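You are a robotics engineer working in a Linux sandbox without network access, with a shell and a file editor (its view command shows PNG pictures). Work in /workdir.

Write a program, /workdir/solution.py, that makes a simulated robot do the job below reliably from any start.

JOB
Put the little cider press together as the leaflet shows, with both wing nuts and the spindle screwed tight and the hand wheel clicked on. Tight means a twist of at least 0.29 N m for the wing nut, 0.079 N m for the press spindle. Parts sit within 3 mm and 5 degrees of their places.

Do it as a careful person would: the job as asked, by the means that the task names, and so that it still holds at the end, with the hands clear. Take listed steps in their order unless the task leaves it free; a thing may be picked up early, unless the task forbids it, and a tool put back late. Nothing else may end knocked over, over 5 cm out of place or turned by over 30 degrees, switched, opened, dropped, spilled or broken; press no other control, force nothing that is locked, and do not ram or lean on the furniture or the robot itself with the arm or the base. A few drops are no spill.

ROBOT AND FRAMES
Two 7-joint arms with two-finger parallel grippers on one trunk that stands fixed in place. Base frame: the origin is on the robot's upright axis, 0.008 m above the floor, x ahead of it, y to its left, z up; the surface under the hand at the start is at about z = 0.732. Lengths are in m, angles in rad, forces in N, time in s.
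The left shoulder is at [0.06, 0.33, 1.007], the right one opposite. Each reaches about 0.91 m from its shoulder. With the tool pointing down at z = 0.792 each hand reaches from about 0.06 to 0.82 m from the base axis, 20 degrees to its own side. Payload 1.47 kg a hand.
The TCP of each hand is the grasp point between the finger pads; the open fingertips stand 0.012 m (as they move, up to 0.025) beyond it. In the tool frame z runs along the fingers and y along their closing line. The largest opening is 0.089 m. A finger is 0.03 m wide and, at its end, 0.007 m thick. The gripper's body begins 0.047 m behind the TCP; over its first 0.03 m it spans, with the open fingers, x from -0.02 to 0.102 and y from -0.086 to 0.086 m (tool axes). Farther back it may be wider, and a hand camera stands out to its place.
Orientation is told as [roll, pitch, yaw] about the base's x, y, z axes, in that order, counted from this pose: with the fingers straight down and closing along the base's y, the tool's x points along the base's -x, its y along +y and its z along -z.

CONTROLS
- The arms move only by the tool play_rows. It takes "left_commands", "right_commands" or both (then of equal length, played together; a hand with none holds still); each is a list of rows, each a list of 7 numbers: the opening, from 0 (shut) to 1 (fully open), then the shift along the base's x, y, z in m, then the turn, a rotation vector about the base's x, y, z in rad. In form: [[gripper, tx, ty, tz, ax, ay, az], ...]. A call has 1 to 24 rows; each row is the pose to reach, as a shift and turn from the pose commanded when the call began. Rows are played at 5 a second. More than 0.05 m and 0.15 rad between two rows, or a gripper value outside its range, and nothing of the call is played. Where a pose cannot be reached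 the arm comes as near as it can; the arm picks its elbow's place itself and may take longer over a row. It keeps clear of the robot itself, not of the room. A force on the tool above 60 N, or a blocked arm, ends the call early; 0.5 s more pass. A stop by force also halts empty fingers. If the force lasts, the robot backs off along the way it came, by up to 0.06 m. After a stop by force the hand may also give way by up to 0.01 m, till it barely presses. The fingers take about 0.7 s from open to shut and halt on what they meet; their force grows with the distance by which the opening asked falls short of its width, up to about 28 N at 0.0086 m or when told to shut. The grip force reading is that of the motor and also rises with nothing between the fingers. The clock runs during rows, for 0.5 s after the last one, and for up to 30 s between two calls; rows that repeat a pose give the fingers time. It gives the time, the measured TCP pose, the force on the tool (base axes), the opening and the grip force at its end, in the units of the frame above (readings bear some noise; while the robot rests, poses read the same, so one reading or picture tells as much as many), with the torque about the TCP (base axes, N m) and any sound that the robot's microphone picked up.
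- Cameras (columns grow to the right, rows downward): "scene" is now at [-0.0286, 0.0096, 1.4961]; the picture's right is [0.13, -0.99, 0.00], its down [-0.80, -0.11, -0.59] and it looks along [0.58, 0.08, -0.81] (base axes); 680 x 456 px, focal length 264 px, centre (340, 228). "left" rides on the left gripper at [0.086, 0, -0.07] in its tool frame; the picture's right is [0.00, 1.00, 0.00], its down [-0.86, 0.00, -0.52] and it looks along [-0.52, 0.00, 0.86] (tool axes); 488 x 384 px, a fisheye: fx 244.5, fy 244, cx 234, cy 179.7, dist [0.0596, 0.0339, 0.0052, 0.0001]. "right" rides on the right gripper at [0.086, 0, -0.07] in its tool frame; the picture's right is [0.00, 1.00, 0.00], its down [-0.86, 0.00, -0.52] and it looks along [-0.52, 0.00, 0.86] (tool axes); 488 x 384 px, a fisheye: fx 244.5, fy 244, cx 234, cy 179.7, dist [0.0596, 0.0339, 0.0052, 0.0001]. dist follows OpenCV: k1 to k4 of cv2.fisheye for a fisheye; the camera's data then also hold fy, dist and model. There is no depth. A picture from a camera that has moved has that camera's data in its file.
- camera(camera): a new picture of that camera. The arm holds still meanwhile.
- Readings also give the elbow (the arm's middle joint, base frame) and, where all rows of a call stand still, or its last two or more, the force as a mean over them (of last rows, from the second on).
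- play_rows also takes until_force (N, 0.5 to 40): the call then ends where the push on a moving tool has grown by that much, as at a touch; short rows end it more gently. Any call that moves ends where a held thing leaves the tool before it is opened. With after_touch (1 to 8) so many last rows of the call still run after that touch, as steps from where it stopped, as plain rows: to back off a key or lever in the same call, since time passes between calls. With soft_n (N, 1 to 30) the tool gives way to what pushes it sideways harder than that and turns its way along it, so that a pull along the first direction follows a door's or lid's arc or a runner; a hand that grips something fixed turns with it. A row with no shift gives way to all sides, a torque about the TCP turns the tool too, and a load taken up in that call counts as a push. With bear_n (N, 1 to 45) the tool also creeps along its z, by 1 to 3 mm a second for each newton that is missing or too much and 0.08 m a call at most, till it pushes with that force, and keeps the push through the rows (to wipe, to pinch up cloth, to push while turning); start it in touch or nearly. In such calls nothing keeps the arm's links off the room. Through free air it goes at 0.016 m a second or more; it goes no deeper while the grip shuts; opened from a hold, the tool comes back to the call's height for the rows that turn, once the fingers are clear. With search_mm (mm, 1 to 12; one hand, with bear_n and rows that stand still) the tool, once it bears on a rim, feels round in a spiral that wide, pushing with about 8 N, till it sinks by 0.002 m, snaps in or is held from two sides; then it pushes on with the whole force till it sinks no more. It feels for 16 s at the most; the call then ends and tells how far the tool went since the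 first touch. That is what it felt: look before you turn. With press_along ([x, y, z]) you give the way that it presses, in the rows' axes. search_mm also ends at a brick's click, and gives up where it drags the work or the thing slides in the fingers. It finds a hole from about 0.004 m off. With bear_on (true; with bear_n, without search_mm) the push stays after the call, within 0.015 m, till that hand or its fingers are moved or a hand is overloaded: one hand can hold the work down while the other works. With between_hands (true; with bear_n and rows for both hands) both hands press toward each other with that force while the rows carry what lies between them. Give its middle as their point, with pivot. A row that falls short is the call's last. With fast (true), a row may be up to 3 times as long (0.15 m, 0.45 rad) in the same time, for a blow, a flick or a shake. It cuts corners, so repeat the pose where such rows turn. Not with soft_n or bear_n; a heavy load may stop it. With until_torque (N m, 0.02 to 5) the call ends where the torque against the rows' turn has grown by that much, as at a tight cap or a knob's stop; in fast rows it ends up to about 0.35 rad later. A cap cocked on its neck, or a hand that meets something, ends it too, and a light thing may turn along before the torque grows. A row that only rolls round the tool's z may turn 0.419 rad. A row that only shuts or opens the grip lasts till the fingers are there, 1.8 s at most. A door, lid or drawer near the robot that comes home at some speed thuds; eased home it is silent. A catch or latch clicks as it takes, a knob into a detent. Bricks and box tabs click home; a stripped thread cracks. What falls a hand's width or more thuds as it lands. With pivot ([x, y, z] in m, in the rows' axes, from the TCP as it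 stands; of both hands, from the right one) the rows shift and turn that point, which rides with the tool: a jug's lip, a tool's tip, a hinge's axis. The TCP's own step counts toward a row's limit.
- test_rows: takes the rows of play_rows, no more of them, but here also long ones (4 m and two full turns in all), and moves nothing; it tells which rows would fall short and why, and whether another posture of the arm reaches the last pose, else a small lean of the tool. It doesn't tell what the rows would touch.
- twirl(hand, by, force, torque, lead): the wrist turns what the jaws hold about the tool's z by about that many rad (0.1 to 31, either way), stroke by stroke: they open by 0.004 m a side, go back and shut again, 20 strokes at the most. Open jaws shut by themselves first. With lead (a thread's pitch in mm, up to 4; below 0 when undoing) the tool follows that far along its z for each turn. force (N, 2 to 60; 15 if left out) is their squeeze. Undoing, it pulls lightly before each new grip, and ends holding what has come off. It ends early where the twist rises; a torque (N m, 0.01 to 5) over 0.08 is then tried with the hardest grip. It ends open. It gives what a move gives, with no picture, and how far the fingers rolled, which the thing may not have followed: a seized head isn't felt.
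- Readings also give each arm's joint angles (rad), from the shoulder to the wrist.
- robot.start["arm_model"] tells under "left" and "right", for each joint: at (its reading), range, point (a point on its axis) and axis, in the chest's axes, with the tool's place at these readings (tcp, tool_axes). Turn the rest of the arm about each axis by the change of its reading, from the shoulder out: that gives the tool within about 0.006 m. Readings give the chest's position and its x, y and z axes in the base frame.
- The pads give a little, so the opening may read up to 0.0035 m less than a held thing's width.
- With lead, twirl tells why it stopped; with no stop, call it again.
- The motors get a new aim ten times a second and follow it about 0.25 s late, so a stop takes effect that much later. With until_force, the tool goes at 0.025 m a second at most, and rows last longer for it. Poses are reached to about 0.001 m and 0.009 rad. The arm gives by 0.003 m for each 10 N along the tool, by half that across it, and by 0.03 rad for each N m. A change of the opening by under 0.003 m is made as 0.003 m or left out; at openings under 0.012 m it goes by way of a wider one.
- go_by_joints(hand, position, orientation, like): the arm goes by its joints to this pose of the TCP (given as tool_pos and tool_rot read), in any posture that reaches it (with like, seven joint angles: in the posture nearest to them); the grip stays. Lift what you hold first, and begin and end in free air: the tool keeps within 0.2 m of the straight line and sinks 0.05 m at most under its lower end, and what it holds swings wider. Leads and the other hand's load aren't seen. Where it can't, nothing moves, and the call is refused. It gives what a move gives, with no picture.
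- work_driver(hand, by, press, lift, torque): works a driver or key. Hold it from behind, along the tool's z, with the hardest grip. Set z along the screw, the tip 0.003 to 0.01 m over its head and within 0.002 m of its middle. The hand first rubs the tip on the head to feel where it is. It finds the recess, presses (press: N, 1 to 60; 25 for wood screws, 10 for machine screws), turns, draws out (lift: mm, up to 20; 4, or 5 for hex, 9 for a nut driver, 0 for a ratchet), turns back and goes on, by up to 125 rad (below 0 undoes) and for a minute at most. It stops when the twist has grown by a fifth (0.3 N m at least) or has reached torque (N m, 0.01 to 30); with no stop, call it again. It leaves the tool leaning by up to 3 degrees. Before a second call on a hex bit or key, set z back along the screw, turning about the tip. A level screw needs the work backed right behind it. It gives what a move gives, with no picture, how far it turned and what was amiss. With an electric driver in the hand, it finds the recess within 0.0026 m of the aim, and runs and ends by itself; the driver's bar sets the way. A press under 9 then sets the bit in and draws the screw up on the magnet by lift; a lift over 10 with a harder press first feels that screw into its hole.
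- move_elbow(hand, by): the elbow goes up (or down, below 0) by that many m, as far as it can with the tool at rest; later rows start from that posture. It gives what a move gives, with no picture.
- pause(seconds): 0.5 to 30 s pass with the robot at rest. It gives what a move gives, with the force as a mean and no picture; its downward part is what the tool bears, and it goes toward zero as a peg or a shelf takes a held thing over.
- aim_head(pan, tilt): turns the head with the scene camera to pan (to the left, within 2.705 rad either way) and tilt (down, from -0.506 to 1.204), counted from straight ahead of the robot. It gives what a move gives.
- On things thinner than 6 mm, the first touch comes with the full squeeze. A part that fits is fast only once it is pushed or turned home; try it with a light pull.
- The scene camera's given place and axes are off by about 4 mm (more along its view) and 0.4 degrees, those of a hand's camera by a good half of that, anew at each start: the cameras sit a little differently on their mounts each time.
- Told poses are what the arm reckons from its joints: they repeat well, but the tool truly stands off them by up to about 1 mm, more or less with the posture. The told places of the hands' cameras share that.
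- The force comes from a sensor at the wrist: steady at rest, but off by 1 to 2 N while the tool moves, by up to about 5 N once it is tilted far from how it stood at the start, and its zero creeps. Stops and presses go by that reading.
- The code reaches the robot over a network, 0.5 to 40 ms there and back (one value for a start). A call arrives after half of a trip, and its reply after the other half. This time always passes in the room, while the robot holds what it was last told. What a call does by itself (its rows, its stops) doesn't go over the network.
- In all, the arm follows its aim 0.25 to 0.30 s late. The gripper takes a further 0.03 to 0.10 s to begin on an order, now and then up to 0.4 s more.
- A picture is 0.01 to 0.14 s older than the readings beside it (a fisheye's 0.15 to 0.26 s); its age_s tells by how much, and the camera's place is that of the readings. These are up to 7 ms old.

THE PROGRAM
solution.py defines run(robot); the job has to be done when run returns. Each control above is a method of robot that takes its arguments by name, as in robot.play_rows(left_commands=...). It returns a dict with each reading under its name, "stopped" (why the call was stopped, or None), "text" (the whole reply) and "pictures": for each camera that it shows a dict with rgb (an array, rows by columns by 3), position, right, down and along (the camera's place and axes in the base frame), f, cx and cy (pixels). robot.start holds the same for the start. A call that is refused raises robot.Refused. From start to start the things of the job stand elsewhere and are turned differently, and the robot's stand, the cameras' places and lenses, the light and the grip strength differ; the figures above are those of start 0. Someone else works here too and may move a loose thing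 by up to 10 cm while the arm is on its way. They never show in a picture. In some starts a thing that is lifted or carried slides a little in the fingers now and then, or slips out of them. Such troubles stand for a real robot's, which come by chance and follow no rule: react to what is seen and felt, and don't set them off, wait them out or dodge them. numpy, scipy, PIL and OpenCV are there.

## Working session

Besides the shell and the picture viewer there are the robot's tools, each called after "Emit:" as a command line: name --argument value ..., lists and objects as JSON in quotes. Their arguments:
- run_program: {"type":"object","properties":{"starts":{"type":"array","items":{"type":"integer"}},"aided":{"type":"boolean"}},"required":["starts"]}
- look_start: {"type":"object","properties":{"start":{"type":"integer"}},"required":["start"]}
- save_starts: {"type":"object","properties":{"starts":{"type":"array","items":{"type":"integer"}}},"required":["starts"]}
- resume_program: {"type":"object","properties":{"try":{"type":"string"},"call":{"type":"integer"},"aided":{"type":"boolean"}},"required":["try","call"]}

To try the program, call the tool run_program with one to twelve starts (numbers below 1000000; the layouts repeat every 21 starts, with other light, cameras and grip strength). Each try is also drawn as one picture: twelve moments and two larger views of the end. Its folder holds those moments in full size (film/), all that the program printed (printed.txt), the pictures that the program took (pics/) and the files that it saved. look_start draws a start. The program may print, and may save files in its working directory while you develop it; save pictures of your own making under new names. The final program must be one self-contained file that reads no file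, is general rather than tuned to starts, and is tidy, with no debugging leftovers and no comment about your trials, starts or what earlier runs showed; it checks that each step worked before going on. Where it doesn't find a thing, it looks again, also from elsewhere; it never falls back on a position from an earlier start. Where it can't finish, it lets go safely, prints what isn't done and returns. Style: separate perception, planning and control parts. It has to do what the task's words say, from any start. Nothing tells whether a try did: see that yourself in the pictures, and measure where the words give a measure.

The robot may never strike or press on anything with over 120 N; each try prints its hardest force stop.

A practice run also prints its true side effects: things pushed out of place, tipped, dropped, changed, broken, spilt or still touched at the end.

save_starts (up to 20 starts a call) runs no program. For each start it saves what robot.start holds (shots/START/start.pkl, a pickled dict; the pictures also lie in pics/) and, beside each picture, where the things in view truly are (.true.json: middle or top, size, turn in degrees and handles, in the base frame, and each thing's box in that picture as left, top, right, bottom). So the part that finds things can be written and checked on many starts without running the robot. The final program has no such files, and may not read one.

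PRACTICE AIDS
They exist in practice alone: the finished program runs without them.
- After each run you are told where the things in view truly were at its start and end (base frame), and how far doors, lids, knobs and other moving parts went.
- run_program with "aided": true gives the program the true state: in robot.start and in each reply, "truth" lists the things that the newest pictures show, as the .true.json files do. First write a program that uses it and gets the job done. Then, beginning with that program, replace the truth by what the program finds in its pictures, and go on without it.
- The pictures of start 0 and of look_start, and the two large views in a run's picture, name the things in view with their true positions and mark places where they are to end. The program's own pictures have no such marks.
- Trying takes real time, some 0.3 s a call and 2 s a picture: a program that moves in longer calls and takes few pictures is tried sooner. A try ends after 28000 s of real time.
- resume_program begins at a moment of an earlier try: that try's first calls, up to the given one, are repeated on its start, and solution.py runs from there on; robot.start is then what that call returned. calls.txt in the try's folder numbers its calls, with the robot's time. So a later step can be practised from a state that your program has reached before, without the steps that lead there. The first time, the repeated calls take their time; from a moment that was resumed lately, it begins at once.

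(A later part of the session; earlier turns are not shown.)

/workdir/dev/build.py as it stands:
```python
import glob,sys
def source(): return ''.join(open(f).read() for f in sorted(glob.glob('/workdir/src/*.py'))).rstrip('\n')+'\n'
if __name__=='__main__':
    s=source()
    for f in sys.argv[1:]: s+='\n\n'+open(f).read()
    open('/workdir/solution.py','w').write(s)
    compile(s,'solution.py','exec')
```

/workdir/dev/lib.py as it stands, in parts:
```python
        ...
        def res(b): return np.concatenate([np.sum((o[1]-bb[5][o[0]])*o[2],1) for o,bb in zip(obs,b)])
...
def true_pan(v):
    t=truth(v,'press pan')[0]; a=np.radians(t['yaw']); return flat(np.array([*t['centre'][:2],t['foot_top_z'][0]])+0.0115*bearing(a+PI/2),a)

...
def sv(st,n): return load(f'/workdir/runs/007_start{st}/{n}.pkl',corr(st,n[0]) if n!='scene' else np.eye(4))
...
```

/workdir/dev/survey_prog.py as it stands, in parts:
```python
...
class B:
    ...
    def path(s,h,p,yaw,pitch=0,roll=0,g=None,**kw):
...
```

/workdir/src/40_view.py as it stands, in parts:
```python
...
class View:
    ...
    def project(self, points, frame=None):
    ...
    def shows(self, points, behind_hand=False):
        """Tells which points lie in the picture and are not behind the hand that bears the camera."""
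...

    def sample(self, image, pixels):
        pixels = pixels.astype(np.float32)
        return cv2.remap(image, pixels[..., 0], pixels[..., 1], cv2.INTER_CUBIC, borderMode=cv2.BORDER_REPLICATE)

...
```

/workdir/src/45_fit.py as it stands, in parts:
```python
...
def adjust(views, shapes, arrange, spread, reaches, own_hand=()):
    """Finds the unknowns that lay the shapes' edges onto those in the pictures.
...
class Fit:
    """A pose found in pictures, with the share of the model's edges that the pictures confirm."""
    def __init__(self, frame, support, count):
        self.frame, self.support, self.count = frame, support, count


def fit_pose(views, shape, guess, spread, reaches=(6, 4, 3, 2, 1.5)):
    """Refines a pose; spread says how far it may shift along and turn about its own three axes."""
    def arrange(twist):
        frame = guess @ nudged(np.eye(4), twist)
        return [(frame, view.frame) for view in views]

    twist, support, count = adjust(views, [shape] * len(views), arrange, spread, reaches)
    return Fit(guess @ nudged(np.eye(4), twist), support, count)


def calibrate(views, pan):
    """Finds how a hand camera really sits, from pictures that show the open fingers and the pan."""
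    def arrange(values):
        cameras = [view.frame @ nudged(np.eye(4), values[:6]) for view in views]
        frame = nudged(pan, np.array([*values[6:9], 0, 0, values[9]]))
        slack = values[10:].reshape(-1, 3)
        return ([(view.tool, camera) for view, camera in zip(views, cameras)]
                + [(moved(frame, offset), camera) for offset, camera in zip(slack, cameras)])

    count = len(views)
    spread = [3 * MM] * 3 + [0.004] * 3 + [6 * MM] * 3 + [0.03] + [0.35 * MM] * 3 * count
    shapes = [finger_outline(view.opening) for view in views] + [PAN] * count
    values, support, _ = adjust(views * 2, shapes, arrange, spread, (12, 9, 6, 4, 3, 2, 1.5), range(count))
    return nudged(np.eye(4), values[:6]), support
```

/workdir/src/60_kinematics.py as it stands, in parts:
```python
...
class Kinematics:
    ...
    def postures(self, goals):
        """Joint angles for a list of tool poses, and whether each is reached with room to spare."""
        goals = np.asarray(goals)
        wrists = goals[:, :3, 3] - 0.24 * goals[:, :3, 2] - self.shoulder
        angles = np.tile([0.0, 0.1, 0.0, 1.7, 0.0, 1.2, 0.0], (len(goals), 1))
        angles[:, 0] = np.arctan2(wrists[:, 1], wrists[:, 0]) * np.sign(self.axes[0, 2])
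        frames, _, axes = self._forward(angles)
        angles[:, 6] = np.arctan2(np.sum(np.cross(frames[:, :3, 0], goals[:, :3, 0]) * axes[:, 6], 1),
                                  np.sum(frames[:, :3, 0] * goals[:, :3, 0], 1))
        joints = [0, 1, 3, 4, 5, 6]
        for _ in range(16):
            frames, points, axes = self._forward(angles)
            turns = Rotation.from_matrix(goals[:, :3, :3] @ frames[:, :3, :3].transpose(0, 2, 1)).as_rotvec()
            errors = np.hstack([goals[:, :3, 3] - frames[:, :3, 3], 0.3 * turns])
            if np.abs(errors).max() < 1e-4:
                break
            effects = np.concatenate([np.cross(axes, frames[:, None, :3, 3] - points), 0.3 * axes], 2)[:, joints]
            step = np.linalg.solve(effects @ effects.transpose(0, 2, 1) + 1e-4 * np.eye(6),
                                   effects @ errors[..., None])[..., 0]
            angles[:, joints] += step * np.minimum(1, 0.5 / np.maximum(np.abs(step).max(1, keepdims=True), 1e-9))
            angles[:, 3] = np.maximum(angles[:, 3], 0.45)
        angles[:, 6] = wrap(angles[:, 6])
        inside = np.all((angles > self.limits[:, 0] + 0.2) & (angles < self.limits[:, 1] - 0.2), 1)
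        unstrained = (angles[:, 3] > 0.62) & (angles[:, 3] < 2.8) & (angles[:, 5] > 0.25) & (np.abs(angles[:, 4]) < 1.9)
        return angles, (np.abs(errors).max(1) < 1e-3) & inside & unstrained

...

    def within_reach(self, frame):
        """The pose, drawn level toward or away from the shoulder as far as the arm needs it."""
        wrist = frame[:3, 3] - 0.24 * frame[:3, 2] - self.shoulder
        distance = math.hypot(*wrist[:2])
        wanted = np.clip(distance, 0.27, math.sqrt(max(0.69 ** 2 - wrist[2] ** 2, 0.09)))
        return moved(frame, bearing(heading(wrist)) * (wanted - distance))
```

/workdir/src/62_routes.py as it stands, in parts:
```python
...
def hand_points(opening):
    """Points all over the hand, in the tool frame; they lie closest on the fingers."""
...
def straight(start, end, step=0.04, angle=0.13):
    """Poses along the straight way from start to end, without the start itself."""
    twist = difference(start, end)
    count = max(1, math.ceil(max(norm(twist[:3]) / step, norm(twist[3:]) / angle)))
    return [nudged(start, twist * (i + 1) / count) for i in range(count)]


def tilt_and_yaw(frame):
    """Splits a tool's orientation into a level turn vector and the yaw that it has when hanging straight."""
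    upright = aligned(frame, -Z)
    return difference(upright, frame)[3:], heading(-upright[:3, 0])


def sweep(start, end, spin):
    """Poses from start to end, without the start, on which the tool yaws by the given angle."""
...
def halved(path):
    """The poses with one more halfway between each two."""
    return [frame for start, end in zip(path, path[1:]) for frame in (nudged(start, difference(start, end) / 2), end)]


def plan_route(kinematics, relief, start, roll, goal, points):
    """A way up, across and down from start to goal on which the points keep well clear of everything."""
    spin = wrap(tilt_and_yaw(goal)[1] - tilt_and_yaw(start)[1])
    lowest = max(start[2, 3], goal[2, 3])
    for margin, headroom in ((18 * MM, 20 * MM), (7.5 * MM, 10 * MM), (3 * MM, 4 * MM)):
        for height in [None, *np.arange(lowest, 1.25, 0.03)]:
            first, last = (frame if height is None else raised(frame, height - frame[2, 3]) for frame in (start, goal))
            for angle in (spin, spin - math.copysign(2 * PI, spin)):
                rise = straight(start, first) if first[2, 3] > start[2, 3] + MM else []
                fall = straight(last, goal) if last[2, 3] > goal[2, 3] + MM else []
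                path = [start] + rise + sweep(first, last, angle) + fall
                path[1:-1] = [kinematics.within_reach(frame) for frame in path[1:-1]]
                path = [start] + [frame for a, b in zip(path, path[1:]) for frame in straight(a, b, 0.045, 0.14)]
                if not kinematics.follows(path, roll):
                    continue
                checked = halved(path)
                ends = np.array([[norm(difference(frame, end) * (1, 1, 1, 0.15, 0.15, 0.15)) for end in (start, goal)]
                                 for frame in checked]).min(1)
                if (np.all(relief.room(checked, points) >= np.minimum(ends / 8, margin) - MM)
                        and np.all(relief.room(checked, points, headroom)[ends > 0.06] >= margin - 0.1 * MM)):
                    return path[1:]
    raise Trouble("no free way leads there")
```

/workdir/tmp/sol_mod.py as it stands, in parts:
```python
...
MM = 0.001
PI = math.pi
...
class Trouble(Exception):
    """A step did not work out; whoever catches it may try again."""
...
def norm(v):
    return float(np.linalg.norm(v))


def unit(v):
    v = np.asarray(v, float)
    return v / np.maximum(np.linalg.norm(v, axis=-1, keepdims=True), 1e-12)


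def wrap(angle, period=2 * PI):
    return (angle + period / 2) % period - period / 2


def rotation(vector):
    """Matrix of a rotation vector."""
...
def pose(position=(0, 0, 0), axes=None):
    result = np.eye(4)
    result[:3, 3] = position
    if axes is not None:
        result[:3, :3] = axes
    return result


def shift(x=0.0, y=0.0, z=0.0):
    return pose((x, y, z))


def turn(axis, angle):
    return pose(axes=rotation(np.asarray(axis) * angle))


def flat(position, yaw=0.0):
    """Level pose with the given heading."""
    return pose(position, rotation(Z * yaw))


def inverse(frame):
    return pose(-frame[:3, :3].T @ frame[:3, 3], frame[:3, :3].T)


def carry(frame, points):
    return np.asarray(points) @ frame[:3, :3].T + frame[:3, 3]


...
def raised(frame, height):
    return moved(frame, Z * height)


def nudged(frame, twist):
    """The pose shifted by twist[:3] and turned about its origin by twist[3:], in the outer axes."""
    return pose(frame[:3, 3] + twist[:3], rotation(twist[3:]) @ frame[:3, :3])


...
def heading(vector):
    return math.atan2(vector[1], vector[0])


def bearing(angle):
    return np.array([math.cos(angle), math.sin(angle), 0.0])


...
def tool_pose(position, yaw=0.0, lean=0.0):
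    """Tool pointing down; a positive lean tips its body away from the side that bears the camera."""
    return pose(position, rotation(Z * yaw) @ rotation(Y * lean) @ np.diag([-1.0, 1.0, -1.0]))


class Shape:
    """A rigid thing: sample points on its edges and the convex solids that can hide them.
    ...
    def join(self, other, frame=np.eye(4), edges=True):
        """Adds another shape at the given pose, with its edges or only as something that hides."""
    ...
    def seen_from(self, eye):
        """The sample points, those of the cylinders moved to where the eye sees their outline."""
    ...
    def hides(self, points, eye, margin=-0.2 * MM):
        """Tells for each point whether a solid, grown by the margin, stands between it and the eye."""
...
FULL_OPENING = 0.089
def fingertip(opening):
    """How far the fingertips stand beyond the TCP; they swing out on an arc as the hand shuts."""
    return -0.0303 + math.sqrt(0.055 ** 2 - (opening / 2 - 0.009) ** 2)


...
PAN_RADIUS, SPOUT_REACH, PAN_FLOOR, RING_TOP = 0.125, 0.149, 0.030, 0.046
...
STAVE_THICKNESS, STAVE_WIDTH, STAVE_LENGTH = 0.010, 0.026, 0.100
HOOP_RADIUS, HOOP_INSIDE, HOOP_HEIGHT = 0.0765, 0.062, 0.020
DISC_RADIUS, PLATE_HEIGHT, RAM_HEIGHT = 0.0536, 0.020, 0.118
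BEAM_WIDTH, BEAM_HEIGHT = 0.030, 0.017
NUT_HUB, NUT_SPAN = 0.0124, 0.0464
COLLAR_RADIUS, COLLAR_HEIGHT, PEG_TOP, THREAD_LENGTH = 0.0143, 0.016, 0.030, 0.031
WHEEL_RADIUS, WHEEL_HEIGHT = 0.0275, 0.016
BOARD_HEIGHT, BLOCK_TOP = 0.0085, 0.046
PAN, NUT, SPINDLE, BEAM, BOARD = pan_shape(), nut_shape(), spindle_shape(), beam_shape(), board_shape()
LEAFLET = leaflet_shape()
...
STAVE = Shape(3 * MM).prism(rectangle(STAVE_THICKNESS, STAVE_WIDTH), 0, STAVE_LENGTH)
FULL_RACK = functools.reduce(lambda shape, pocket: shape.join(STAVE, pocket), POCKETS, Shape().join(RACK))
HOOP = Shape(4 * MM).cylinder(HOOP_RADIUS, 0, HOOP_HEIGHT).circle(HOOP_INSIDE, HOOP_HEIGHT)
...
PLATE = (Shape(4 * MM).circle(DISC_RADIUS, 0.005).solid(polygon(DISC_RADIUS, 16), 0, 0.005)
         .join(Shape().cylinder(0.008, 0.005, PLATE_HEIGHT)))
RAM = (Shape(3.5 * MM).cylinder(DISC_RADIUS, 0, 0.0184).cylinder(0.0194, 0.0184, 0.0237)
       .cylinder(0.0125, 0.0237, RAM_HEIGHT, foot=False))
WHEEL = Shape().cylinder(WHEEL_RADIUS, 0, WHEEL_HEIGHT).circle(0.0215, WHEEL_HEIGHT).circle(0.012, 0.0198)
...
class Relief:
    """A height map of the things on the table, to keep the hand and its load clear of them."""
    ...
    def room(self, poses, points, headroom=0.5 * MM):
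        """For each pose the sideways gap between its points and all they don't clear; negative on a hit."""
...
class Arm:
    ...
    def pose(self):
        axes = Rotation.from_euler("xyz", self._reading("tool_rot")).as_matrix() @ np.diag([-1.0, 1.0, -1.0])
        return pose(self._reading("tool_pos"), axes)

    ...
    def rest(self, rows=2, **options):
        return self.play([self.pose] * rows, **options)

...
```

View /workdir/tmp/a.png

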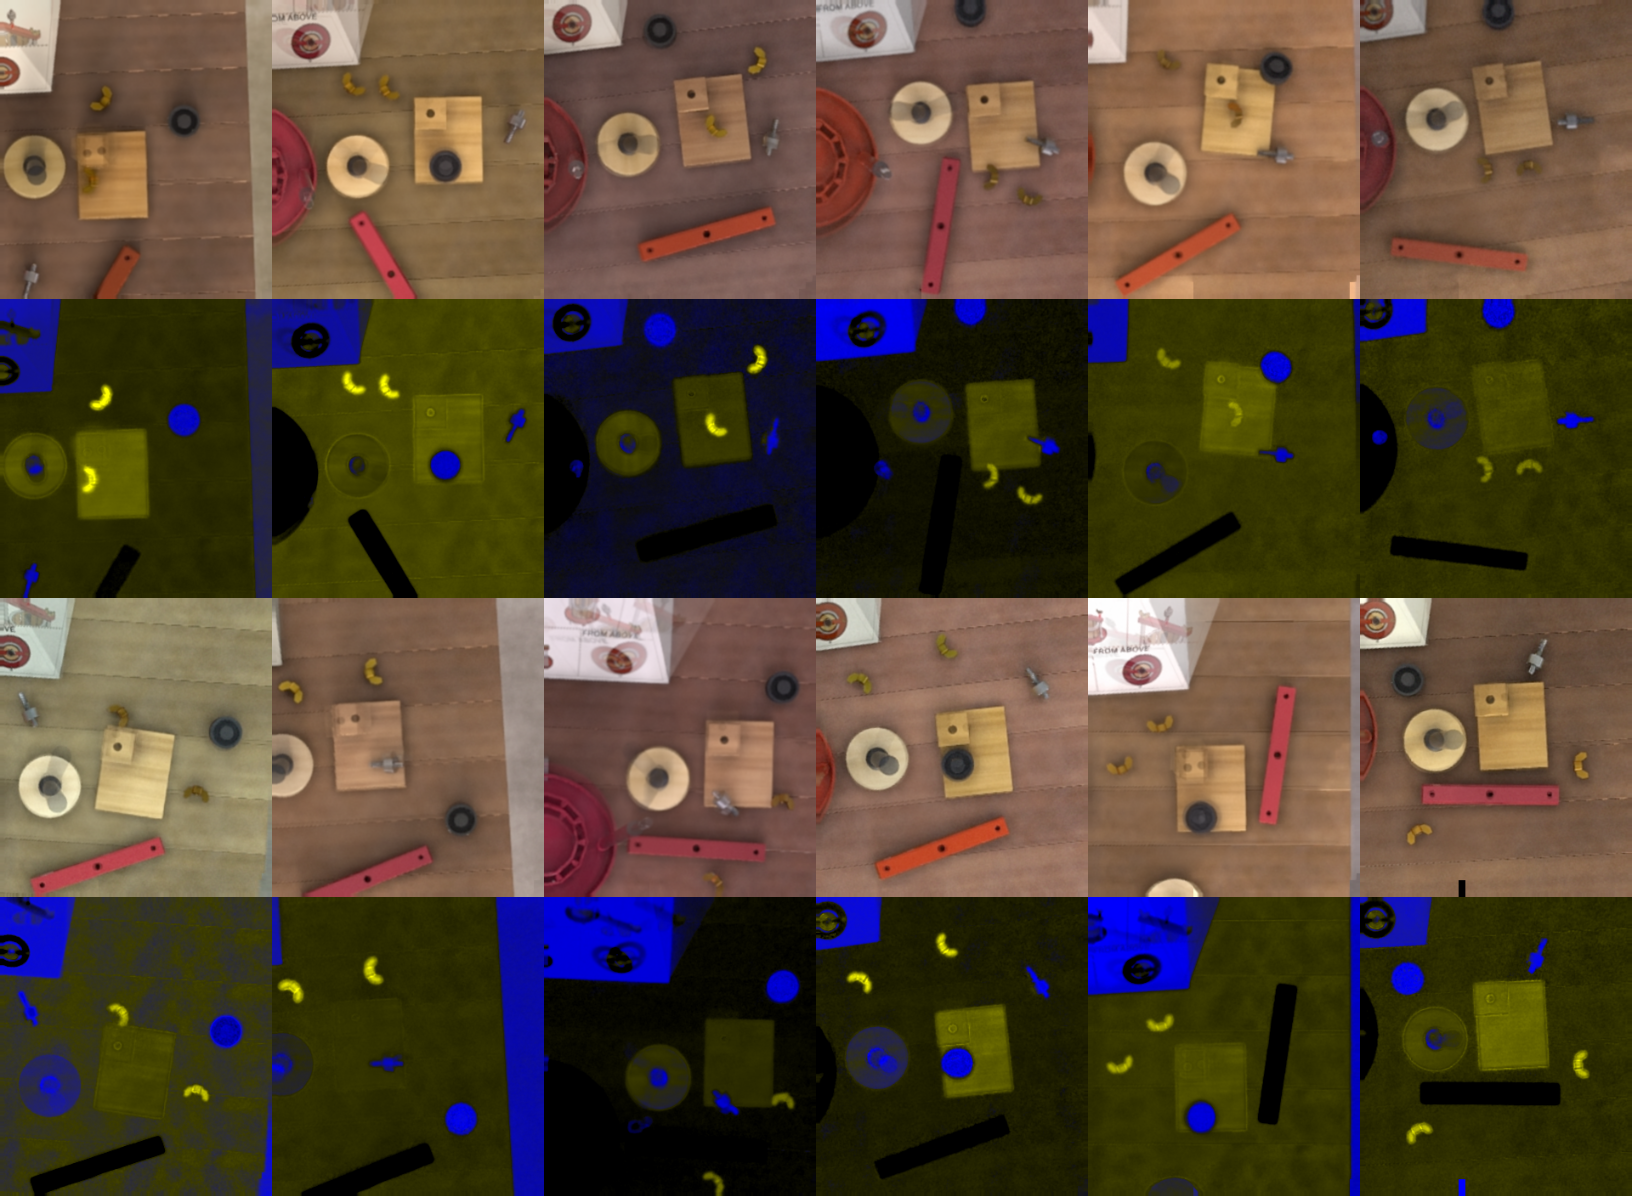

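```bash
cd /workdir && cat > src/35_kinds.py <<'EOF'
LYING = turn(Y, PI / 2) @ turn(Z, PI / 2)


class Kind:
    """One sort of thing as it rests on a level surface.

    rest is its pose over that surface, and levels are the heights of the edges that mark it from
    above. It looks the same after a turn by period (0 if it is round). A small part may also lie on
    or against the board; its tint weighs red, green and blue so that it stands out against wood.
    """

    def __init__(self, name, shape, levels, period, rest=np.eye(4), tint=None):
        self.name, self.shape, self.levels, self.period = name, shape, levels, period
        self.rest, self.tint = rest, tint


STEEL, BRASS = (-1.0, 0.0, 1.0), (-0.4, 1.4, -1.0)
KINDS = {kind.name: kind for kind in [
    Kind("pan", PAN, [RING_TOP], PI / 6),
    Kind("leaflet", LEAFLET, [0.004], 2 * PI),
    Kind("rack", FULL_RACK, [0.03, 0.11], PI),
    Kind("board", BOARD, [BOARD_HEIGHT, BLOCK_TOP], 2 * PI),
    Kind("hoop", HOOP, [HOOP_HEIGHT], 0),
    Kind("ram", RAM, [0.02, RAM_HEIGHT], 0),
    Kind("plate", PLATE, [0.005, PLATE_HEIGHT], 0),
    Kind("beam", BEAM, [BEAM_HEIGHT], PI),
    Kind("wheel", WHEEL, [WHEEL_HEIGHT], 0, tint=STEEL),
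    Kind("spindle", SPINDLE, [0.016], 2 * PI, shift(z=COLLAR_RADIUS) @ LYING, STEEL),
    Kind("nut", NUT, [0.011], 2 * PI, shift(z=0.009) @ LYING, BRASS)]}


EOF
cat > src/50_search.py <<'EOF'
class Overview:
    """Top-down maps of what several pictures show at a given height, to search them for a thing."""

    STRIDE = 8

    def __init__(self, views, low, high, cell):
        self.views, self.corner, self.cell = views, np.array(low), cell
        self.blocks = np.ceil((np.array(high) - low) / (cell * self.STRIDE)).astype(int)
        self.size = self.blocks * self.STRIDE
        self.known = {}

    def _enlarged(self, coarse):
        return cv2.resize(coarse.astype(np.float32), tuple(self.size[::-1]), interpolation=cv2.INTER_LINEAR)

    def maps(self, height):
        """The edges (strength times cosine and sine of twice their normal's heading) and the colours."""
        if height not in self.known:
            cells = (np.indices(self.blocks).transpose(1, 2, 0) + 0.5) * self.STRIDE - 0.5
            points = np.dstack([self.corner + cells * self.cell, np.full(self.blocks, height)])
            edges, weights = np.zeros((*self.size, 2), np.float32), np.zeros((*self.size, 1), np.float32)
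            colours = np.zeros((*self.size, 3), np.float32)
            for view in self.views:
                weight = view.merit(points)
                weight *= ndimage.binary_erosion(weight > 0, border_value=1)
                if weight.max() < 0.02:
                    continue
                image = view.sample(np.log(view.rgb + 10), self._enlarged(view.project(points)))
                image, weight = cv2.GaussianBlur(image, (0, 0), 0.7), self._enlarged(weight)[..., None]
                dx, dy = (cv2.Sobel(image, cv2.CV_32F, *order) for order in ((0, 1), (1, 0)))
                slope = cv2.merge([cv2.transform(part, np.ones((1, 3))) for part in (dx * dx - dy * dy, 2 * dx * dy)])
                strength = cv2.magnitude(*cv2.split(slope))[..., None]
                grain = np.median(strength[weight > weight.max() / 4])
                edges += slope * weight / (strength + 12 * grain + 0.1)
                colours += image * weight
                weights += weight
            usual = colours.sum((0, 1)) / (weights.sum() + 1e-6)
            self.known[height] = edges / (weights + 0.02), (colours + 0.002 * usual) / (weights + 0.002)
        return self.known[height]

    def _edge_scores(self, kind, floor, yaw):
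        points, normals, levels = outline_from_above(kind)
        cells = np.round(points @ rotation(Z * yaw)[:2, :2].T / self.cell).astype(int)
        half, scores = np.abs(cells).max(), 0
        for (index, level), (part, wave) in itertools.product(enumerate(kind.levels), enumerate((np.cos, np.sin))):
            kernel = np.zeros((2 * half + 1, 2 * half + 1), np.float32)
            np.add.at(kernel, tuple(cells[levels == index].T + half), wave(2 * (normals[levels == index] + yaw)))
            edges = self.maps(round(floor + level, 4))[0][..., part]
            scores = scores + cv2.filter2D(edges, -1, kernel / len(points), borderType=cv2.BORDER_CONSTANT)
        return scores

    def _tint_scores(self, kind, floor, yaw):
        half, border = int(0.042 / self.cell), 2 * round(5 * MM / self.cell) + 1
        inside = np.zeros((2 * half + 1, 2 * half + 1), np.float32)
        for hull in kind.shape.hulls:
            cells = np.round((carry(turn(Z, yaw) @ kind.rest, hull)[:, 1::-1] / self.cell + half) * 16)
            cv2.fillConvexPoly(inside, cv2.convexHull(cells.astype(np.int32)), 1.0, shift=4)
        around = cv2.dilate(inside, cv2.getStructuringElement(cv2.MORPH_ELLIPSE, (border, border))) - inside
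        tint = self.maps(round(floor + kind.levels[0], 4))[1] @ np.float32(kind.tint)
        within, without = (cv2.filter2D(tint, -1, mask / mask.sum()) for mask in (inside, around))
        scatter = sum(cv2.filter2D(tint * tint, -1, mask / mask.sum()) for mask in (inside, around))
        contrast = within - without
        return contrast / np.sqrt(contrast ** 2 + 2 * np.maximum(scatter - within ** 2 - without ** 2, 0) + 0.03)

    def spots(self, kind, floor):
        """The likeliest poses of a thing that rests at the given height, with scores up to 1, best first."""
        radius = np.linalg.norm(outline_from_above(kind)[0], axis=1).max()
        best, yaws = np.full(self.size, -1.0, np.float32), np.zeros(self.size, np.float32)
        for yaw in np.linspace(0, kind.period, max(1, round(kind.period * radius / (4.5 * MM))), endpoint=False):
            scores = self._edge_scores(kind, floor, yaw)
            if kind.tint:
                scores = 0.4 * scores + 0.6 * self._tint_scores(kind, floor, yaw)
            yaws[scores > best] = yaw
            best = np.maximum(best, scores)
        peaks = np.argwhere(best == cv2.dilate(best, np.ones((2 * round(0.016 / self.cell) + 1,) * 2)))
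        peaks = peaks[np.argsort(-best[tuple(peaks.T)])[:60]]
        return [(float(best[tuple(peak)]), flat((*(self.corner + peak * self.cell), floor), yaws[tuple(peak)]) @ kind.rest)
                for peak in peaks]


@functools.lru_cache(maxsize=None)
def outline_from_above(kind):
    """The level edges that show from above: their places, the headings of their normals, and their levels."""
    eye = carry(inverse(kind.rest), 3 * Z)
    points = kind.shape.seen_from(eye)
    shown = ~kind.shape.hides(points, eye, -0.05 * MM)
    points, tangents = carry(kind.rest, points), kind.shape.tangents @ kind.rest[:3, :3].T
    gaps = np.abs(points[:, 2:] - np.array(kind.levels))
    shown &= (np.abs(tangents[:, 2]) < 0.75) & (gaps.min(1) < 12 * MM)
    return points[shown, :2], np.arctan2(tangents[shown, 0], -tangents[shown, 1]), gaps[shown].argmin(1)


def best_views(views, point, count=3):
    merits = [float(view.merit(point[None])[0]) for view in views]
    return [views[i] for i in np.argsort(merits)[::-1][:count] if merits[i] > max(merits) / 8]


def fit_resting(views, kind, guess, slack=5 * MM, reaches=(5, 4, 3, 2, 1.5)):
    """Refines the pose of a thing at rest; a small part may also be propped up."""
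    radius = np.linalg.norm(outline_from_above(kind)[0], axis=1).max()
    lift, tilt = (4 * MM, 0.12) if kind.tint else (0.5 * MM, 0)
    level = guess @ inverse(kind.rest)
    spread = [slack, slack, lift, tilt, tilt, slack / radius if kind.period else 0]
    return fit_pose(views, kind.shape, guess, spread, reaches, level[:3, :3])


def search(overview, kind, floor, vacant=lambda point: True, count=1):
    """Finds things of a kind at places that are vacant; returns their fits, the most convincing first."""
    found = []
    for score, guess in itertools.islice((spot for spot in overview.spots(kind, floor) if vacant(spot[1][:3, 3])), 3 + count):
        views = best_views(overview.views, guess[:3, 3])
        turns = range(6) if kind.name == "pan" else [0]
        fit = max((fit_resting(views, kind, guess @ turn(Z, k * PI / 6)) for k in turns), key=lambda fit: fit.support)
        fit.score = score + fit.support
        found.append(fit)
    return sorted(found, key=lambda fit: -fit.score)


EOF
python3 - <<'EOF'
s=open('/workdir/src/40_view.py').read()
s=s.replace('''    def sample(self''','''    def merit(self, points):
        """From 0 to 1, how well the picture shows the points from above."""
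        sight = self.eye - points
        steepness = np.clip(sight[..., 2] / np.linalg.norm(sight, axis=-1), 0, 1)
        return steepness ** 6 * self.shows(points.reshape(-1, 3)).reshape(steepness.shape)

    def sample(self''')
open('/workdir/src/40_view.py','w').write(s)
s=open('/workdir/src/45_fit.py').read()
i=s.index('def fit_pose'); j=s.index('def calibrate')
s=s[:i]+'''def fit_pose(views, shape, guess, spread, reaches=(6, 4, 3, 2, 1.5), axes=None):
    """Refines a pose; spread says how far it may shift along and turn about three axes, by default its own."""
    axes = guess[:3, :3] if axes is None else axes

    def placed(twist):
        return nudged(guess, np.concatenate([axes @ twist[:3], axes @ twist[3:]]))

    def arrange(twist):
        frame = placed(twist)
        return [(frame, view.frame) for view in views]

    if not views:
        return Fit(guess, 0.0, 0)
    twist, support, count = adjust(views, [shape] * len(views), arrange, spread, reaches)
    return Fit(placed(twist), support, count)


'''+s[j:]
open('/workdir/src/45_fit.py','w').write(s)
EOF
cat > tmp/t1.py <<'EOF'
import sys; sys.path.insert(0,'/workdir/dev')
from lib import *
from multiprocessing import Pool
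def one(st):
    cv2.setNumThreads(1)
    vs=[sv(st,n) for n in ('r0','r1','r2','r3','l0','l1','l2')]; tz=true_pan(vs[0])[2,3]
    t=time.time(); o=Overview(vs,(.18,-.62),(1.0,.8),.002); out=''; placed=[]; res={}
    for k in KINDS.values():
        rel=Relief(tz,placed); vac=lambda p: rel.room([pose((*p[:2],tz+.012))],np.zeros((1,3)))[0]>=0
        n=2 if k.name=='nut' else 1
        s=search(o,k,tz,vac,n); out+=' %s %s |'%(k.name[:3],' '.join('%d/%d'%(100*(x.score-x.support),100*x.support) for x in s[:n+1]))
        for f in s[:n]: placed.append((k.shape,f.frame)); res.setdefault(k.name,[]).append(f.frame)
    return '%d %s %.1f'%(st,out,time.time()-t),res
with Pool(2) as p: R=p.map(one,range(12))
for r in R: print(r[0])
pickle.dump([r[1] for r in R],open('tmp/found.pkl','wb'))
EOF
time python3 tmp/t1.py
```

```text
0  pan 67/71 22/18 | lea 95/79 90/53 | rac 37/62 28/52 | boa 73/69 42/30 | hoo 86/83 19/15 | ram 68/76 28/28 | pla 60/67 32/20 | bea 78/69 42/51 | whe 78/65 25/15 | spi 58/48 37/26 | nut 72/66 61/55 25/27 | 29.7
1  pan 66/81 22/16 | lea 90/96 84/86 | rac 47/68 32/56 | boa 77/75 51/35 | hoo 87/88 23/17 | ram 75/77 26/26 | pla 64/80 27/19 | bea 78/77 51/31 | whe 80/78 26/18 | spi 59/46 30/25 | nut 68/59 70/52 25/26 | 29.8
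2  pan 67/75 21/17 | lea 82/58 89/45 | rac 41/70 29/58 | boa 72/77 50/34 | hoo 89/89 20/13 | ram 71/75 27/34 | pla 54/67 28/24 | bea 81/73 44/43 | whe 69/70 28/18 | spi 42/49 30/32 | nut 74/70 64/56 34/26 | 30.4
3  pan 65/73 22/14 | lea 68/73 88/45 | rac 46/65 33/51 | boa 66/64 41/28 | hoo 82/82 20/17 | ram 70/73 26/17 | pla 49/66 27/19 | bea 71/72 37/54 | whe 75/78 33/16 | spi 50/37 35/35 | nut 67/52 61/47 35/25 | 30.0
4  pan 62/64 18/14 | lea 63/75 88/42 | rac 31/49 24/41 | boa 55/57 32/27 | hoo 76/71 19/14 | ram 72/72 20/24 | pla 35/50 26/22 | bea 74/64 40/36 | whe 76/45 34/12 | spi 58/44 35/31 | nut 52/47 53/37 32/17 | 29.9
5  pan 58/74 21/14 | lea 72/92 89/47 | rac 46/68 39/57 | boa 61/66 45/43 | hoo 84/82 20/18 | ram 71/71 34/31 | pla 64/80 27/23 | bea 66/67 37/39 | whe 75/73 35/12 | spi 59/41 35/38 | nut 58/46 59/45 30/28 | 29.8
6  pan 68/77 17/12 | lea 86/90 81/73 | rac 39/56 28/44 | boa 72/76 44/39 | hoo 75/81 20/20 | ram 74/84 26/17 | pla 38/50 27/19 | bea 73/80 43/42 | whe 80/82 26/17 | spi 47/49 28/24 | nut 72/66 59/49 28/21 | 29.9
7  pan 66/73 23/16 | lea 85/58 85/56 | rac 35/63 26/51 | boa 72/70 42/31 | hoo 92/85 20/12 | ram 71/77 28/28 | pla 57/71 33/21 | bea 79/63 47/33 | whe 82/59 28/17 | spi 43/42 37/24 | nut 74/67 72/64 29/43 | 29.9
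8  pan 67/73 21/17 | lea 92/95 69/63 | rac 41/64 30/60 | boa 73/68 46/30 | hoo 82/76 22/13 | ram 72/66 21/28 | pla 47/71 24/24 | bea 70/64 43/39 | whe 77/72 28/17 | spi 41/22 27/22 | nut 64/44 52/36 24/26 | 30.4
9  pan 65/77 22/14 | lea 80/53 89/42 | rac 42/55 31/46 | boa 67/71 46/42 | hoo 86/79 20/21 | ram 74/84 25/28 | pla 50/68 27/16 | bea 79/80 45/43 | whe 78/73 27/19 | spi 50/43 33/27 | nut 66/65 66/61 34/24 | 29.8
10  pan 72/81 23/17 | lea 89/82 94/48 | rac 41/65 29/54 | boa 68/70 43/33 | hoo 92/90 23/18 | ram 63/75 31/30 | pla 69/81 28/19 | bea 81/76 44/42 | whe 76/75 33/16 | spi 58/44 36/28 | nut 68/62 64/60 30/26 | 29.5
11  pan 67/79 24/16 | lea 83/81 83/77 | rac 38/63 28/52 | boa 74/79 54/36 | hoo 95/85 26/20 | ram 74/81 32/29 | pla 68/77 32/20 | bea 78/76 42/36 | whe 73/71 34/12 | spi 61/53 36/30 | nut 74/75 71/72 30/27 | 29.6
real	3m0.076s
user	5m56.237s
sys	0m1.106s
```

```bash
cd /workdir
python3 - <<'EOF'
s=open('/workdir/src/45_fit.py').read()
i=s.index('def fit_pose'); j=s.index('def calibrate')
s=s[:i]+'''def fit_pose(views, shape, guess, spread, reaches=(6, 4, 3, 2, 1.5), about=None):
    """Refines a pose; spread says how far it may shift along and turn about a frame's axes, by default its own."""
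    about = guess if about is None else about
    local = inverse(about) @ guess

    def arrange(twist):
        frame = about @ nudged(np.eye(4), twist) @ local
        return [(frame, view.frame) for view in views]

    if not views:
        return Fit(guess, 0.0, 0)
    twist, support, count = adjust(views, [shape] * len(views), arrange, spread, reaches)
    return Fit(arrange(twist)[0][0], support, count)


'''+s[j:]
s=s.replace("self.frame, self.support, self.count = frame, support, count","self.frame, self.support, self.count = frame, support, count\n        self.score = support")
open('/workdir/src/45_fit.py','w').write(s)

s=open('/workdir/src/50_search.py').read()
i=s.index('def fit_resting')
s=s[:i]+'''def fit_resting(views, kind, guess, slack=5 * MM, reaches=(5, 4, 3, 2, 1.5), shape=None):
    """Refines the pose of a thing at rest; a small part may also be propped up."""
    radius = np.linalg.norm(outline_from_above(kind)[0], axis=1).max()
    lift, tilt = (0.7 * slack, 25 * slack) if kind.tint else (0.5 * MM, 0)
    spread = [slack, slack, lift, tilt, tilt, slack / radius if kind.period else 0]
    return fit_pose(views, shape or kind.shape, guess, spread, reaches, pose(guess[:3, 3]))


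def search(overview, kind, floor, vacant=lambda point: True, count=1):
    """Finds things of a kind at places that are vacant; returns their fits, the most convincing first."""
    found = []
    spots = (spot for spot in overview.spots(kind, floor) if vacant(spot[1][:3, 3]))
    for score, guess in itertools.islice(spots, 2 + count):
        views = best_views(overview.views, guess[:3, 3])
        fit = max((fit_resting(views, kind, guess @ twin) for twin in kind.twins), key=lambda fit: fit.support)
        fit.score = score + fit.support
        found.append(fit)
    return sorted(found, key=lambda fit: -fit.score)


def fit_held(view, shape, hold, slack=2 * MM):
    """Finds how a part sits between the pads; the fit's frame is its pose in the tool's axes."""
    pads = view.tool @ shift(z=fingertip(view.opening) - 0.01)
    spread = [slack, 0.3 * MM, slack, 0.004, 20 * slack, 5 * slack]
    fit = fit_pose([view], shape, view.tool @ hold, spread, (8, 6, 4, 3, 2, 1.5), pads)
    fit.frame = inverse(view.tool) @ fit.frame
    return fit


'''
open('/workdir/src/50_search.py','w').write(s)
EOF
cat > src/35_kinds.py <<'EOF'
LYING = turn(Y, PI / 2) @ turn(Z, PI / 2)


class Kind:
    """One sort of thing as it rests on a level surface.

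    rest is its pose over that surface, and levels are the heights of the edges that mark it from
    above. These look the same after a turn by period (0 if it is round), and twins are the changes
    of pose that they hardly tell apart. A small part may also lie on or against the board; its tint
    weighs red, green and blue so that it stands out against wood.
    """

    def __init__(self, name, shape, levels, period, rest=np.eye(4), tint=None, twins=(np.eye(4),)):
        self.name, self.shape, self.levels, self.period = name, shape, levels, period
        self.rest, self.tint, self.twins = rest, tint, twins


def turns(count, period=2 * PI):
    return [turn(Z, period * i / count) for i in range(count)]


STEEL, BRASS = (-1.0, 0.0, 1.0), (-0.4, 1.4, -1.0)
KINDS = {kind.name: kind for kind in [
    Kind("pan", PAN, [RING_TOP], PI / 6, twins=turns(6, PI)),
    Kind("leaflet", LEAFLET, [0.004], 2 * PI, twins=[shift(y=y) for y in np.arange(-0.09, 0.1, 0.015)]),
    Kind("rack", FULL_RACK, [0.03, 0.11], PI),
    Kind("board", BOARD, [BOARD_HEIGHT, BLOCK_TOP], 2 * PI),
    Kind("stave", STAVE, [0.11], PI, shift(z=0.01)),
    Kind("hoop", HOOP, [HOOP_HEIGHT], 0),
    Kind("ram", RAM, [0.02, RAM_HEIGHT], 0),
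    Kind("plate", PLATE, [0.005, PLATE_HEIGHT], 0),
    Kind("beam", BEAM, [BEAM_HEIGHT], PI),
    Kind("wheel", WHEEL, [WHEEL_HEIGHT], 0, tint=STEEL),
    Kind("spindle", SPINDLE, [0.016], 2 * PI, shift(z=COLLAR_RADIUS) @ LYING, STEEL,
         [np.eye(4), shift(z=COLLAR_HEIGHT) @ turn(Y, PI)]),
    Kind("nut", NUT, [0.011], 2 * PI, shift(z=0.009) @ LYING, BRASS)]}


class Thing:
    def __init__(self, kind, frame, shape=None):
        self.kind, self.frame, self.shape = kind, frame, shape or kind.shape

    @property
    def name(self):
        return self.kind.name

    @property
    def position(self):
        return self.frame[:3, 3]


EOF
python3 - <<'EOF'
s=open('/workdir/src/62_routes.py').read()
i=s.index('def plan_route')
s=s[:i]+'''def plan_route(kinematics, relief, start, roll, goal, points):
    """A way up, across and down from start to goal on which the points keep well clear of everything."""
    spin = wrap(tilt_and_yaw(goal)[1] - tilt_and_yaw(start)[1])
    for margin, headroom in ((18 * MM, 18 * MM), (7.5 * MM, 8 * MM)):
        for height in [None, *np.arange(max(start[2, 3], goal[2, 3]), 1.25, 0.02)]:
            first, last = (frame if height is None else raised(frame, height - frame[2, 3]) for frame in (start, goal))
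            if relief.room([first, last], points, headroom).min() < margin - 0.1 * MM:
                continue
            rise = straight(start, first) + [first] * 2 if first[2, 3] > start[2, 3] + MM else []
            fall = [last] * 2 + straight(last, goal) if last[2, 3] > goal[2, 3] + MM else []
            for angle in (spin, spin - math.copysign(2 * PI, spin)):
                across = sweep(first, last, angle)
                across = [first] + [kinematics.within_reach(frame) for frame in across[:-1]] + [last]
                across = [frame for a, b in zip(across, across[1:]) for frame in straight(a, b, 0.045, 0.14)]
                path = rise + across + fall
                if (kinematics.follows([start] + path, roll)
                        and relief.room(halved([first] + across), points, headroom).min() >= margin - 0.1 * MM):
                    return path
    raise Trouble("no free way leads there")


'''
open('/workdir/src/62_routes.py','w').write(s)
s=open('/workdir/src/60_kinematics.py').read()
s=s.replace('''        """Joint angles for a list of tool poses, and whether each is reached with room to spare."""''','''        """Joint angles for a list of tool poses, and by how many rad each stays clear of a limit or a stretch."""''')
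i=s.index("        inside = np.all("); j=s.index("    def within_reach")
s=s[:i]+'''        ease = np.min([(angles - self.limits[:, 0]).min(1) - 0.15, (self.limits[:, 1] - angles).min(1) - 0.15,
                       angles[:, 3] - 0.58, angles[:, 5] - 0.22, 2.1 - np.abs(angles[:, 4])], axis=0)
        return angles, np.where(np.abs(errors).max(1) < 1e-3, ease, -1.0)

    def ease(self, goals):
        return self.postures(goals)[1] if len(goals) else np.zeros(0)

    def follows(self, path, roll):
        """Tells whether the arm, its last joint now at roll, can run through the poses within its limits."""
        angles, ease = self.postures(path)
        rolls = np.unwrap(angles[:, 6])
        rolls += 2 * PI * round((roll - rolls[0]) / (2 * PI))
        begins = np.argmax(ease > 0)
        return bool(begins < 10 and ease[begins:].min() > 0 and abs(rolls[-1]) < PI
                    and np.abs(np.diff(angles[begins:, :6], axis=0)).max(initial=0) < 0.8)

'''+s[j:]
open('/workdir/src/60_kinematics.py','w').write(s)
EOF
cat > src/64_layout.py <<'EOF'
class Layout:
    """What is known of the table: the pan, the parts mounted on it, and everything else."""

    def __init__(self):
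        self.table = 0.742
        self.pan = None
        self.mounted = []
        self.things = []

    def named(self, name):
        return [thing for thing in self.things if thing.name == name]

    def press(self):
        """The shape of the pan with all that is mounted on it."""
        shape = Shape().join(PAN)
        for part in self.mounted:
            shape.join(part.shape, part.frame, edges=part.name not in ("nut", "plate"))
        return shape

    def relief(self, without=(), press=True):
        placed = [(thing.shape, thing.frame) for thing in self.things if thing not in without]
        if self.pan is not None and press:
            placed.append((self.press(), self.pan))
        return Relief(self.table, placed)


EOF
cat > src/66_grasps.py <<'EOF'
class Grasp:
    """A way to take a part: the tool's pose, the width between the pads, and the openings before and after."""

    def __init__(self, tool, width, opening, cost=0.0, release=None):
        self.tool, self.width, self.opening, self.cost = tool, width, opening, cost
        self.release = release or opening


def pinch(point, yaw, lean, width, drop, offset=0.0):
    """The tool pose at which the pads close on the point, their lowest corner drop below it."""
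    sin, cos = abs(math.sin(lean)), math.cos(lean)
    inset = min(0.015, 1.5 * drop / (cos + 1.5 * sin))
    depth = (drop - inset * sin) / cos
    return tool_pose(point, yaw, lean) @ shift(np.sign(lean) * (0.015 - inset) + offset, 0, depth - fingertip(width))


AROUND = np.arange(24) * PI / 12


def round_grasps(frame, height, width, drops, leans):
    return [Grasp(frame @ pinch((0, 0, height), yaw, lean, width, drop), width, width + 0.018,
                  abs(lean) + 100 * (drops[0] - drop))
            for yaw in AROUND for lean in leans for drop in drops]


def stave_grasps(frame):
    return [Grasp(frame @ pinch((0, 0, 0.092), yaw, lean, STAVE_THICKNESS, 0.014, offset), STAVE_THICKNESS, 0.024,
                  0.8 * abs(lean) + 30 * abs(offset), release=0.016)
            for yaw in (PI / 2, -PI / 2) for lean in (-0.2, -0.1, 0, 0.1, 0.2, 0.3, 0.4)
            for offset in np.array([-12, -8, -4, -2, 0, 2, 4, 8, 12]) * MM]


def hoop_grasps(frame):
    return [Grasp(frame @ around @ pinch((0.0685, 0, 0.016), yaw, 0, 0.016, 0.008), 0.016, 0.034, release=0.026)
            for around in turns(12) for yaw in (PI / 2, -PI / 2)]


def beam_grasps(frame):
    return [Grasp(frame @ pinch((0, 0, 0.012), yaw, lean, BEAM_WIDTH, drop), BEAM_WIDTH, opening,
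                  2 * abs(lean) + 100 * (0.0105 - drop) + 20 * (0.048 - opening))
            for yaw in (0, PI) for lean in (0, 0.15, 0.3) for drop in (0.0105, 0.007) for opening in (0.048, 0.038)]


def lying_grasps(point, direction, width, drops, openings):
    """Grasps of a lying part, the fingers closing level and square to the direction."""
    return [Grasp(pinch(point, heading(direction) + side, lean, width, drop, offset), width, opening,
                  0.5 * abs(lean) + 100 * (drops[0] - drop) + 50 * abs(offset) + 40 * (openings[0] - opening))
            for side in (0, PI) for lean in (-0.45, -0.3, -0.15, 0, 0.15, 0.3, 0.45, 0.6, 0.75, 0.9)
            for drop in drops for opening in openings for offset in ((0, -8 * MM, 8 * MM) if lean == 0 else (0,))]


def grasps(thing, to_mount=True):
    """All ways to take a part; a few more will do if it is only to be laid elsewhere."""
    frame = thing.frame
    if thing.name == "plate":
        return round_grasps(frame, 0.014, 0.016, [0.007], [0, 0.25])
    if thing.name == "ram":
        return round_grasps(frame, 0.105, 0.025, [0.018], [0, 0.2, 0.4])
    if thing.name == "wheel":
        return round_grasps(frame, 0.011, 2 * WHEEL_RADIUS, [0.0095, 0.006], [0, 0.25, 0.5, 0.7])
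    if thing.name == "spindle":
        return lying_grasps(carry(frame, (0, 0, 0.008)), frame[:3, 2], 0.0288, [0.0125, 0.009, 0.005], [0.046, 0.038])
    if thing.name == "nut":
        across = np.cross(frame[:3, 0], Z)
        found = lying_grasps(carry(frame, (0, 0, 0.016)), across, NUT_SPAN, [0.0078, 0.005], [0.06, 0.054])
        if not to_mount:
            found += lying_grasps(carry(frame, (0, 0, 0.0116)), frame[:3, 0], 0.0232, [0.0078, 0.005], [0.038, 0.031])
        return found
    return {"stave": stave_grasps, "hoop": hoop_grasps, "beam": beam_grasps}[thing.name](frame)


HOVER = 0.04


def load_points(opening, shape=None, hold=None):
    """Points all over the hand and what it holds, in the tool frame."""
    points = hand_points(round(opening, 3))
    return points if shape is None else np.vstack([points, carry(hold, np.vstack([shape.points, *shape.hulls]))])


def grasp_room(relief, tools, openings):
    """The gap that the hand leaves at each tool pose, with the opening that belongs to it."""
    room = np.zeros(len(tools))
    for opening in set(openings):
        chosen = np.array(openings) == opening
        room[chosen] = relief.room(np.array(tools)[chosen], load_points(opening))
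    return room


def rate(room, ease):
    """How good a tool pose is that leaves the given gap and lets the arm work with the given ease."""
    return np.where((room >= 0) & (ease > 0), 1.5 * np.sqrt(np.clip(room / 0.0075, 0, 1)) + 2 * np.minimum(ease, 0.45), -99)


class Transfer:
    """A plan to take a part with one grasp and to bring it to one place."""

    def __init__(self, thing, grasp, place, score):
        self.thing, self.grasp, self.place, self.score = thing, grasp, place, score


def rate_grasps(layout, kinematics, thing, options):
    tools = [grasp.tool for grasp in options]
    room = np.minimum(grasp_room(layout.relief(), tools, [grasp.opening for grasp in options]),
                      grasp_room(layout.relief([thing]), tools, [grasp.width for grasp in options]))
    ease = np.minimum(kinematics.ease(tools), kinematics.ease([raised(tool, HOVER + 0.02) for tool in tools]))
    return rate(room, ease) - [grasp.cost for grasp in options]


def rate_places(relief, kinematics, tools, openings, depth):
    ease = np.minimum(kinematics.ease(tools), kinematics.ease([raised(tool, depth + 0.03) for tool in tools]))
    room = np.full(len(tools), -1.0)
    if np.any(ease > 0):
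        room[ease > 0] = grasp_room(relief, np.array(tools)[ease > 0], list(np.array(openings)[ease > 0]))
    return rate(room, ease)


def plan_transfer(layout, kinematics, thing, places, depth, to_mount=True):
    """The best way for an arm to bring the part to one of the places, lowering it by depth, or None."""
    options = grasps(thing, to_mount)
    scores = rate_grasps(layout, kinematics, thing, options)
    pairs = [(options[i], place, scores[i]) for i in np.argsort(-scores)[:70] if scores[i] > -9 for place in places]
    if not pairs:
        return None
    relief = layout.relief([thing])
    tools = [place @ inverse(thing.frame) @ grasp.tool for grasp, place, _ in pairs]
    totals = rate_places(relief, kinematics, tools, [grasp.release for grasp, _, _ in pairs], depth)
    totals += [score for _, _, score in pairs]
    for i in np.argsort(-totals)[:12]:
        grasp, place, _ = pairs[i]
        if totals[i] < -9:
            break
        start = raised(grasp.tool, HOVER)
        points = load_points(grasp.width, thing.shape, inverse(grasp.tool) @ thing.frame)
        try:
            plan_route(kinematics, relief, start, kinematics.postures([start])[0][0, 6], raised(tools[i], depth + 0.01), points)
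        except Trouble:
            continue
        return Transfer(thing, grasp, place, totals[i])
    return None


def spare_places(layout, thing, side, keep_clear=None):
    """Free places near an arm where the part can lie as it does now."""
    sign, radius = (1 if side == "left" else -1), np.linalg.norm(thing.shape.points[:, :2], axis=1).max()
    level = raised(flat(thing.position), layout.table + thing.kind.rest[2, 3] - thing.position[2])
    spots = [shift(x, sign * y, layout.table) for x in np.arange(0.36, 0.66, 0.03) for y in np.arange(0.12, 0.52, 0.03)]
    spots.sort(key=lambda spot: norm(spot[:2, 3] - (0.47, sign * 0.33)))
    places, relief = [], layout.relief([thing])
    for border in (0.05, 0.03, 0.012):
        for spot, around in itertools.product(spots, turns(8)):
            place = spot @ around @ thing.kind.rest
            outline = np.vstack(thing.shape.hulls)
            outline = carry(place, outline) * (1, 1, 0) + (0, 0, layout.table + 3 * MM)
            points = np.vstack([outline + border * bearing(angle) for angle in AROUND[::3]] + [outline, outline.mean(0)])
            if (relief.room([np.eye(4)], points)[0] > 0 and outline[:, 0].min() > 0.3
                    and (keep_clear is None or keep_clear(points))):
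                places.append(place)
            if len(places) >= 24:
                return places
    return places


def viewpoints(layout, kinematics, target, distance, count):
    """Tool poses from which the hand's camera sees the target well, each from another side."""
    sight = carry(turn(Y, -0.42), Z * distance) + (0.086, 0, -0.07)
    options = [tool_pose(target, yaw, lean) @ pose(-sight * (1, 1, 1) - Z * extra)
               for yaw in AROUND for lean in (0.0, 0.2, 0.4, 0.6, 0.8) for extra in (0, 0.04, 0.08, 0.14)]
    options = np.array(options)
    eyes = options[:, :3, :3] @ (0.086, 0, -0.07) + options[:, :3, 3] - target
    scores = rate(layout.relief().room(options, load_points(FULL_OPENING), 0.02) - 0.011, kinematics.ease(options))
    scores += 2 * unit(eyes)[:, 2] - 3 * np.linalg.norm(eyes, axis=1) / distance
    chosen = []
    for _ in range(count):
        best = int(np.argmax(scores))
        if scores[best] < -50:
            break
        chosen.append(options[best])
        scores -= 1.5 * np.exp(-np.sum((unit(eyes) - unit(eyes[best])) ** 2, 1) / 0.45 ** 2)
        scores -= 0.5 * np.exp(-np.sum((options[:, :3, 1] - options[best, :3, 1]) ** 2, 1))
    return chosen


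EOF
```

```text
(no output)
```

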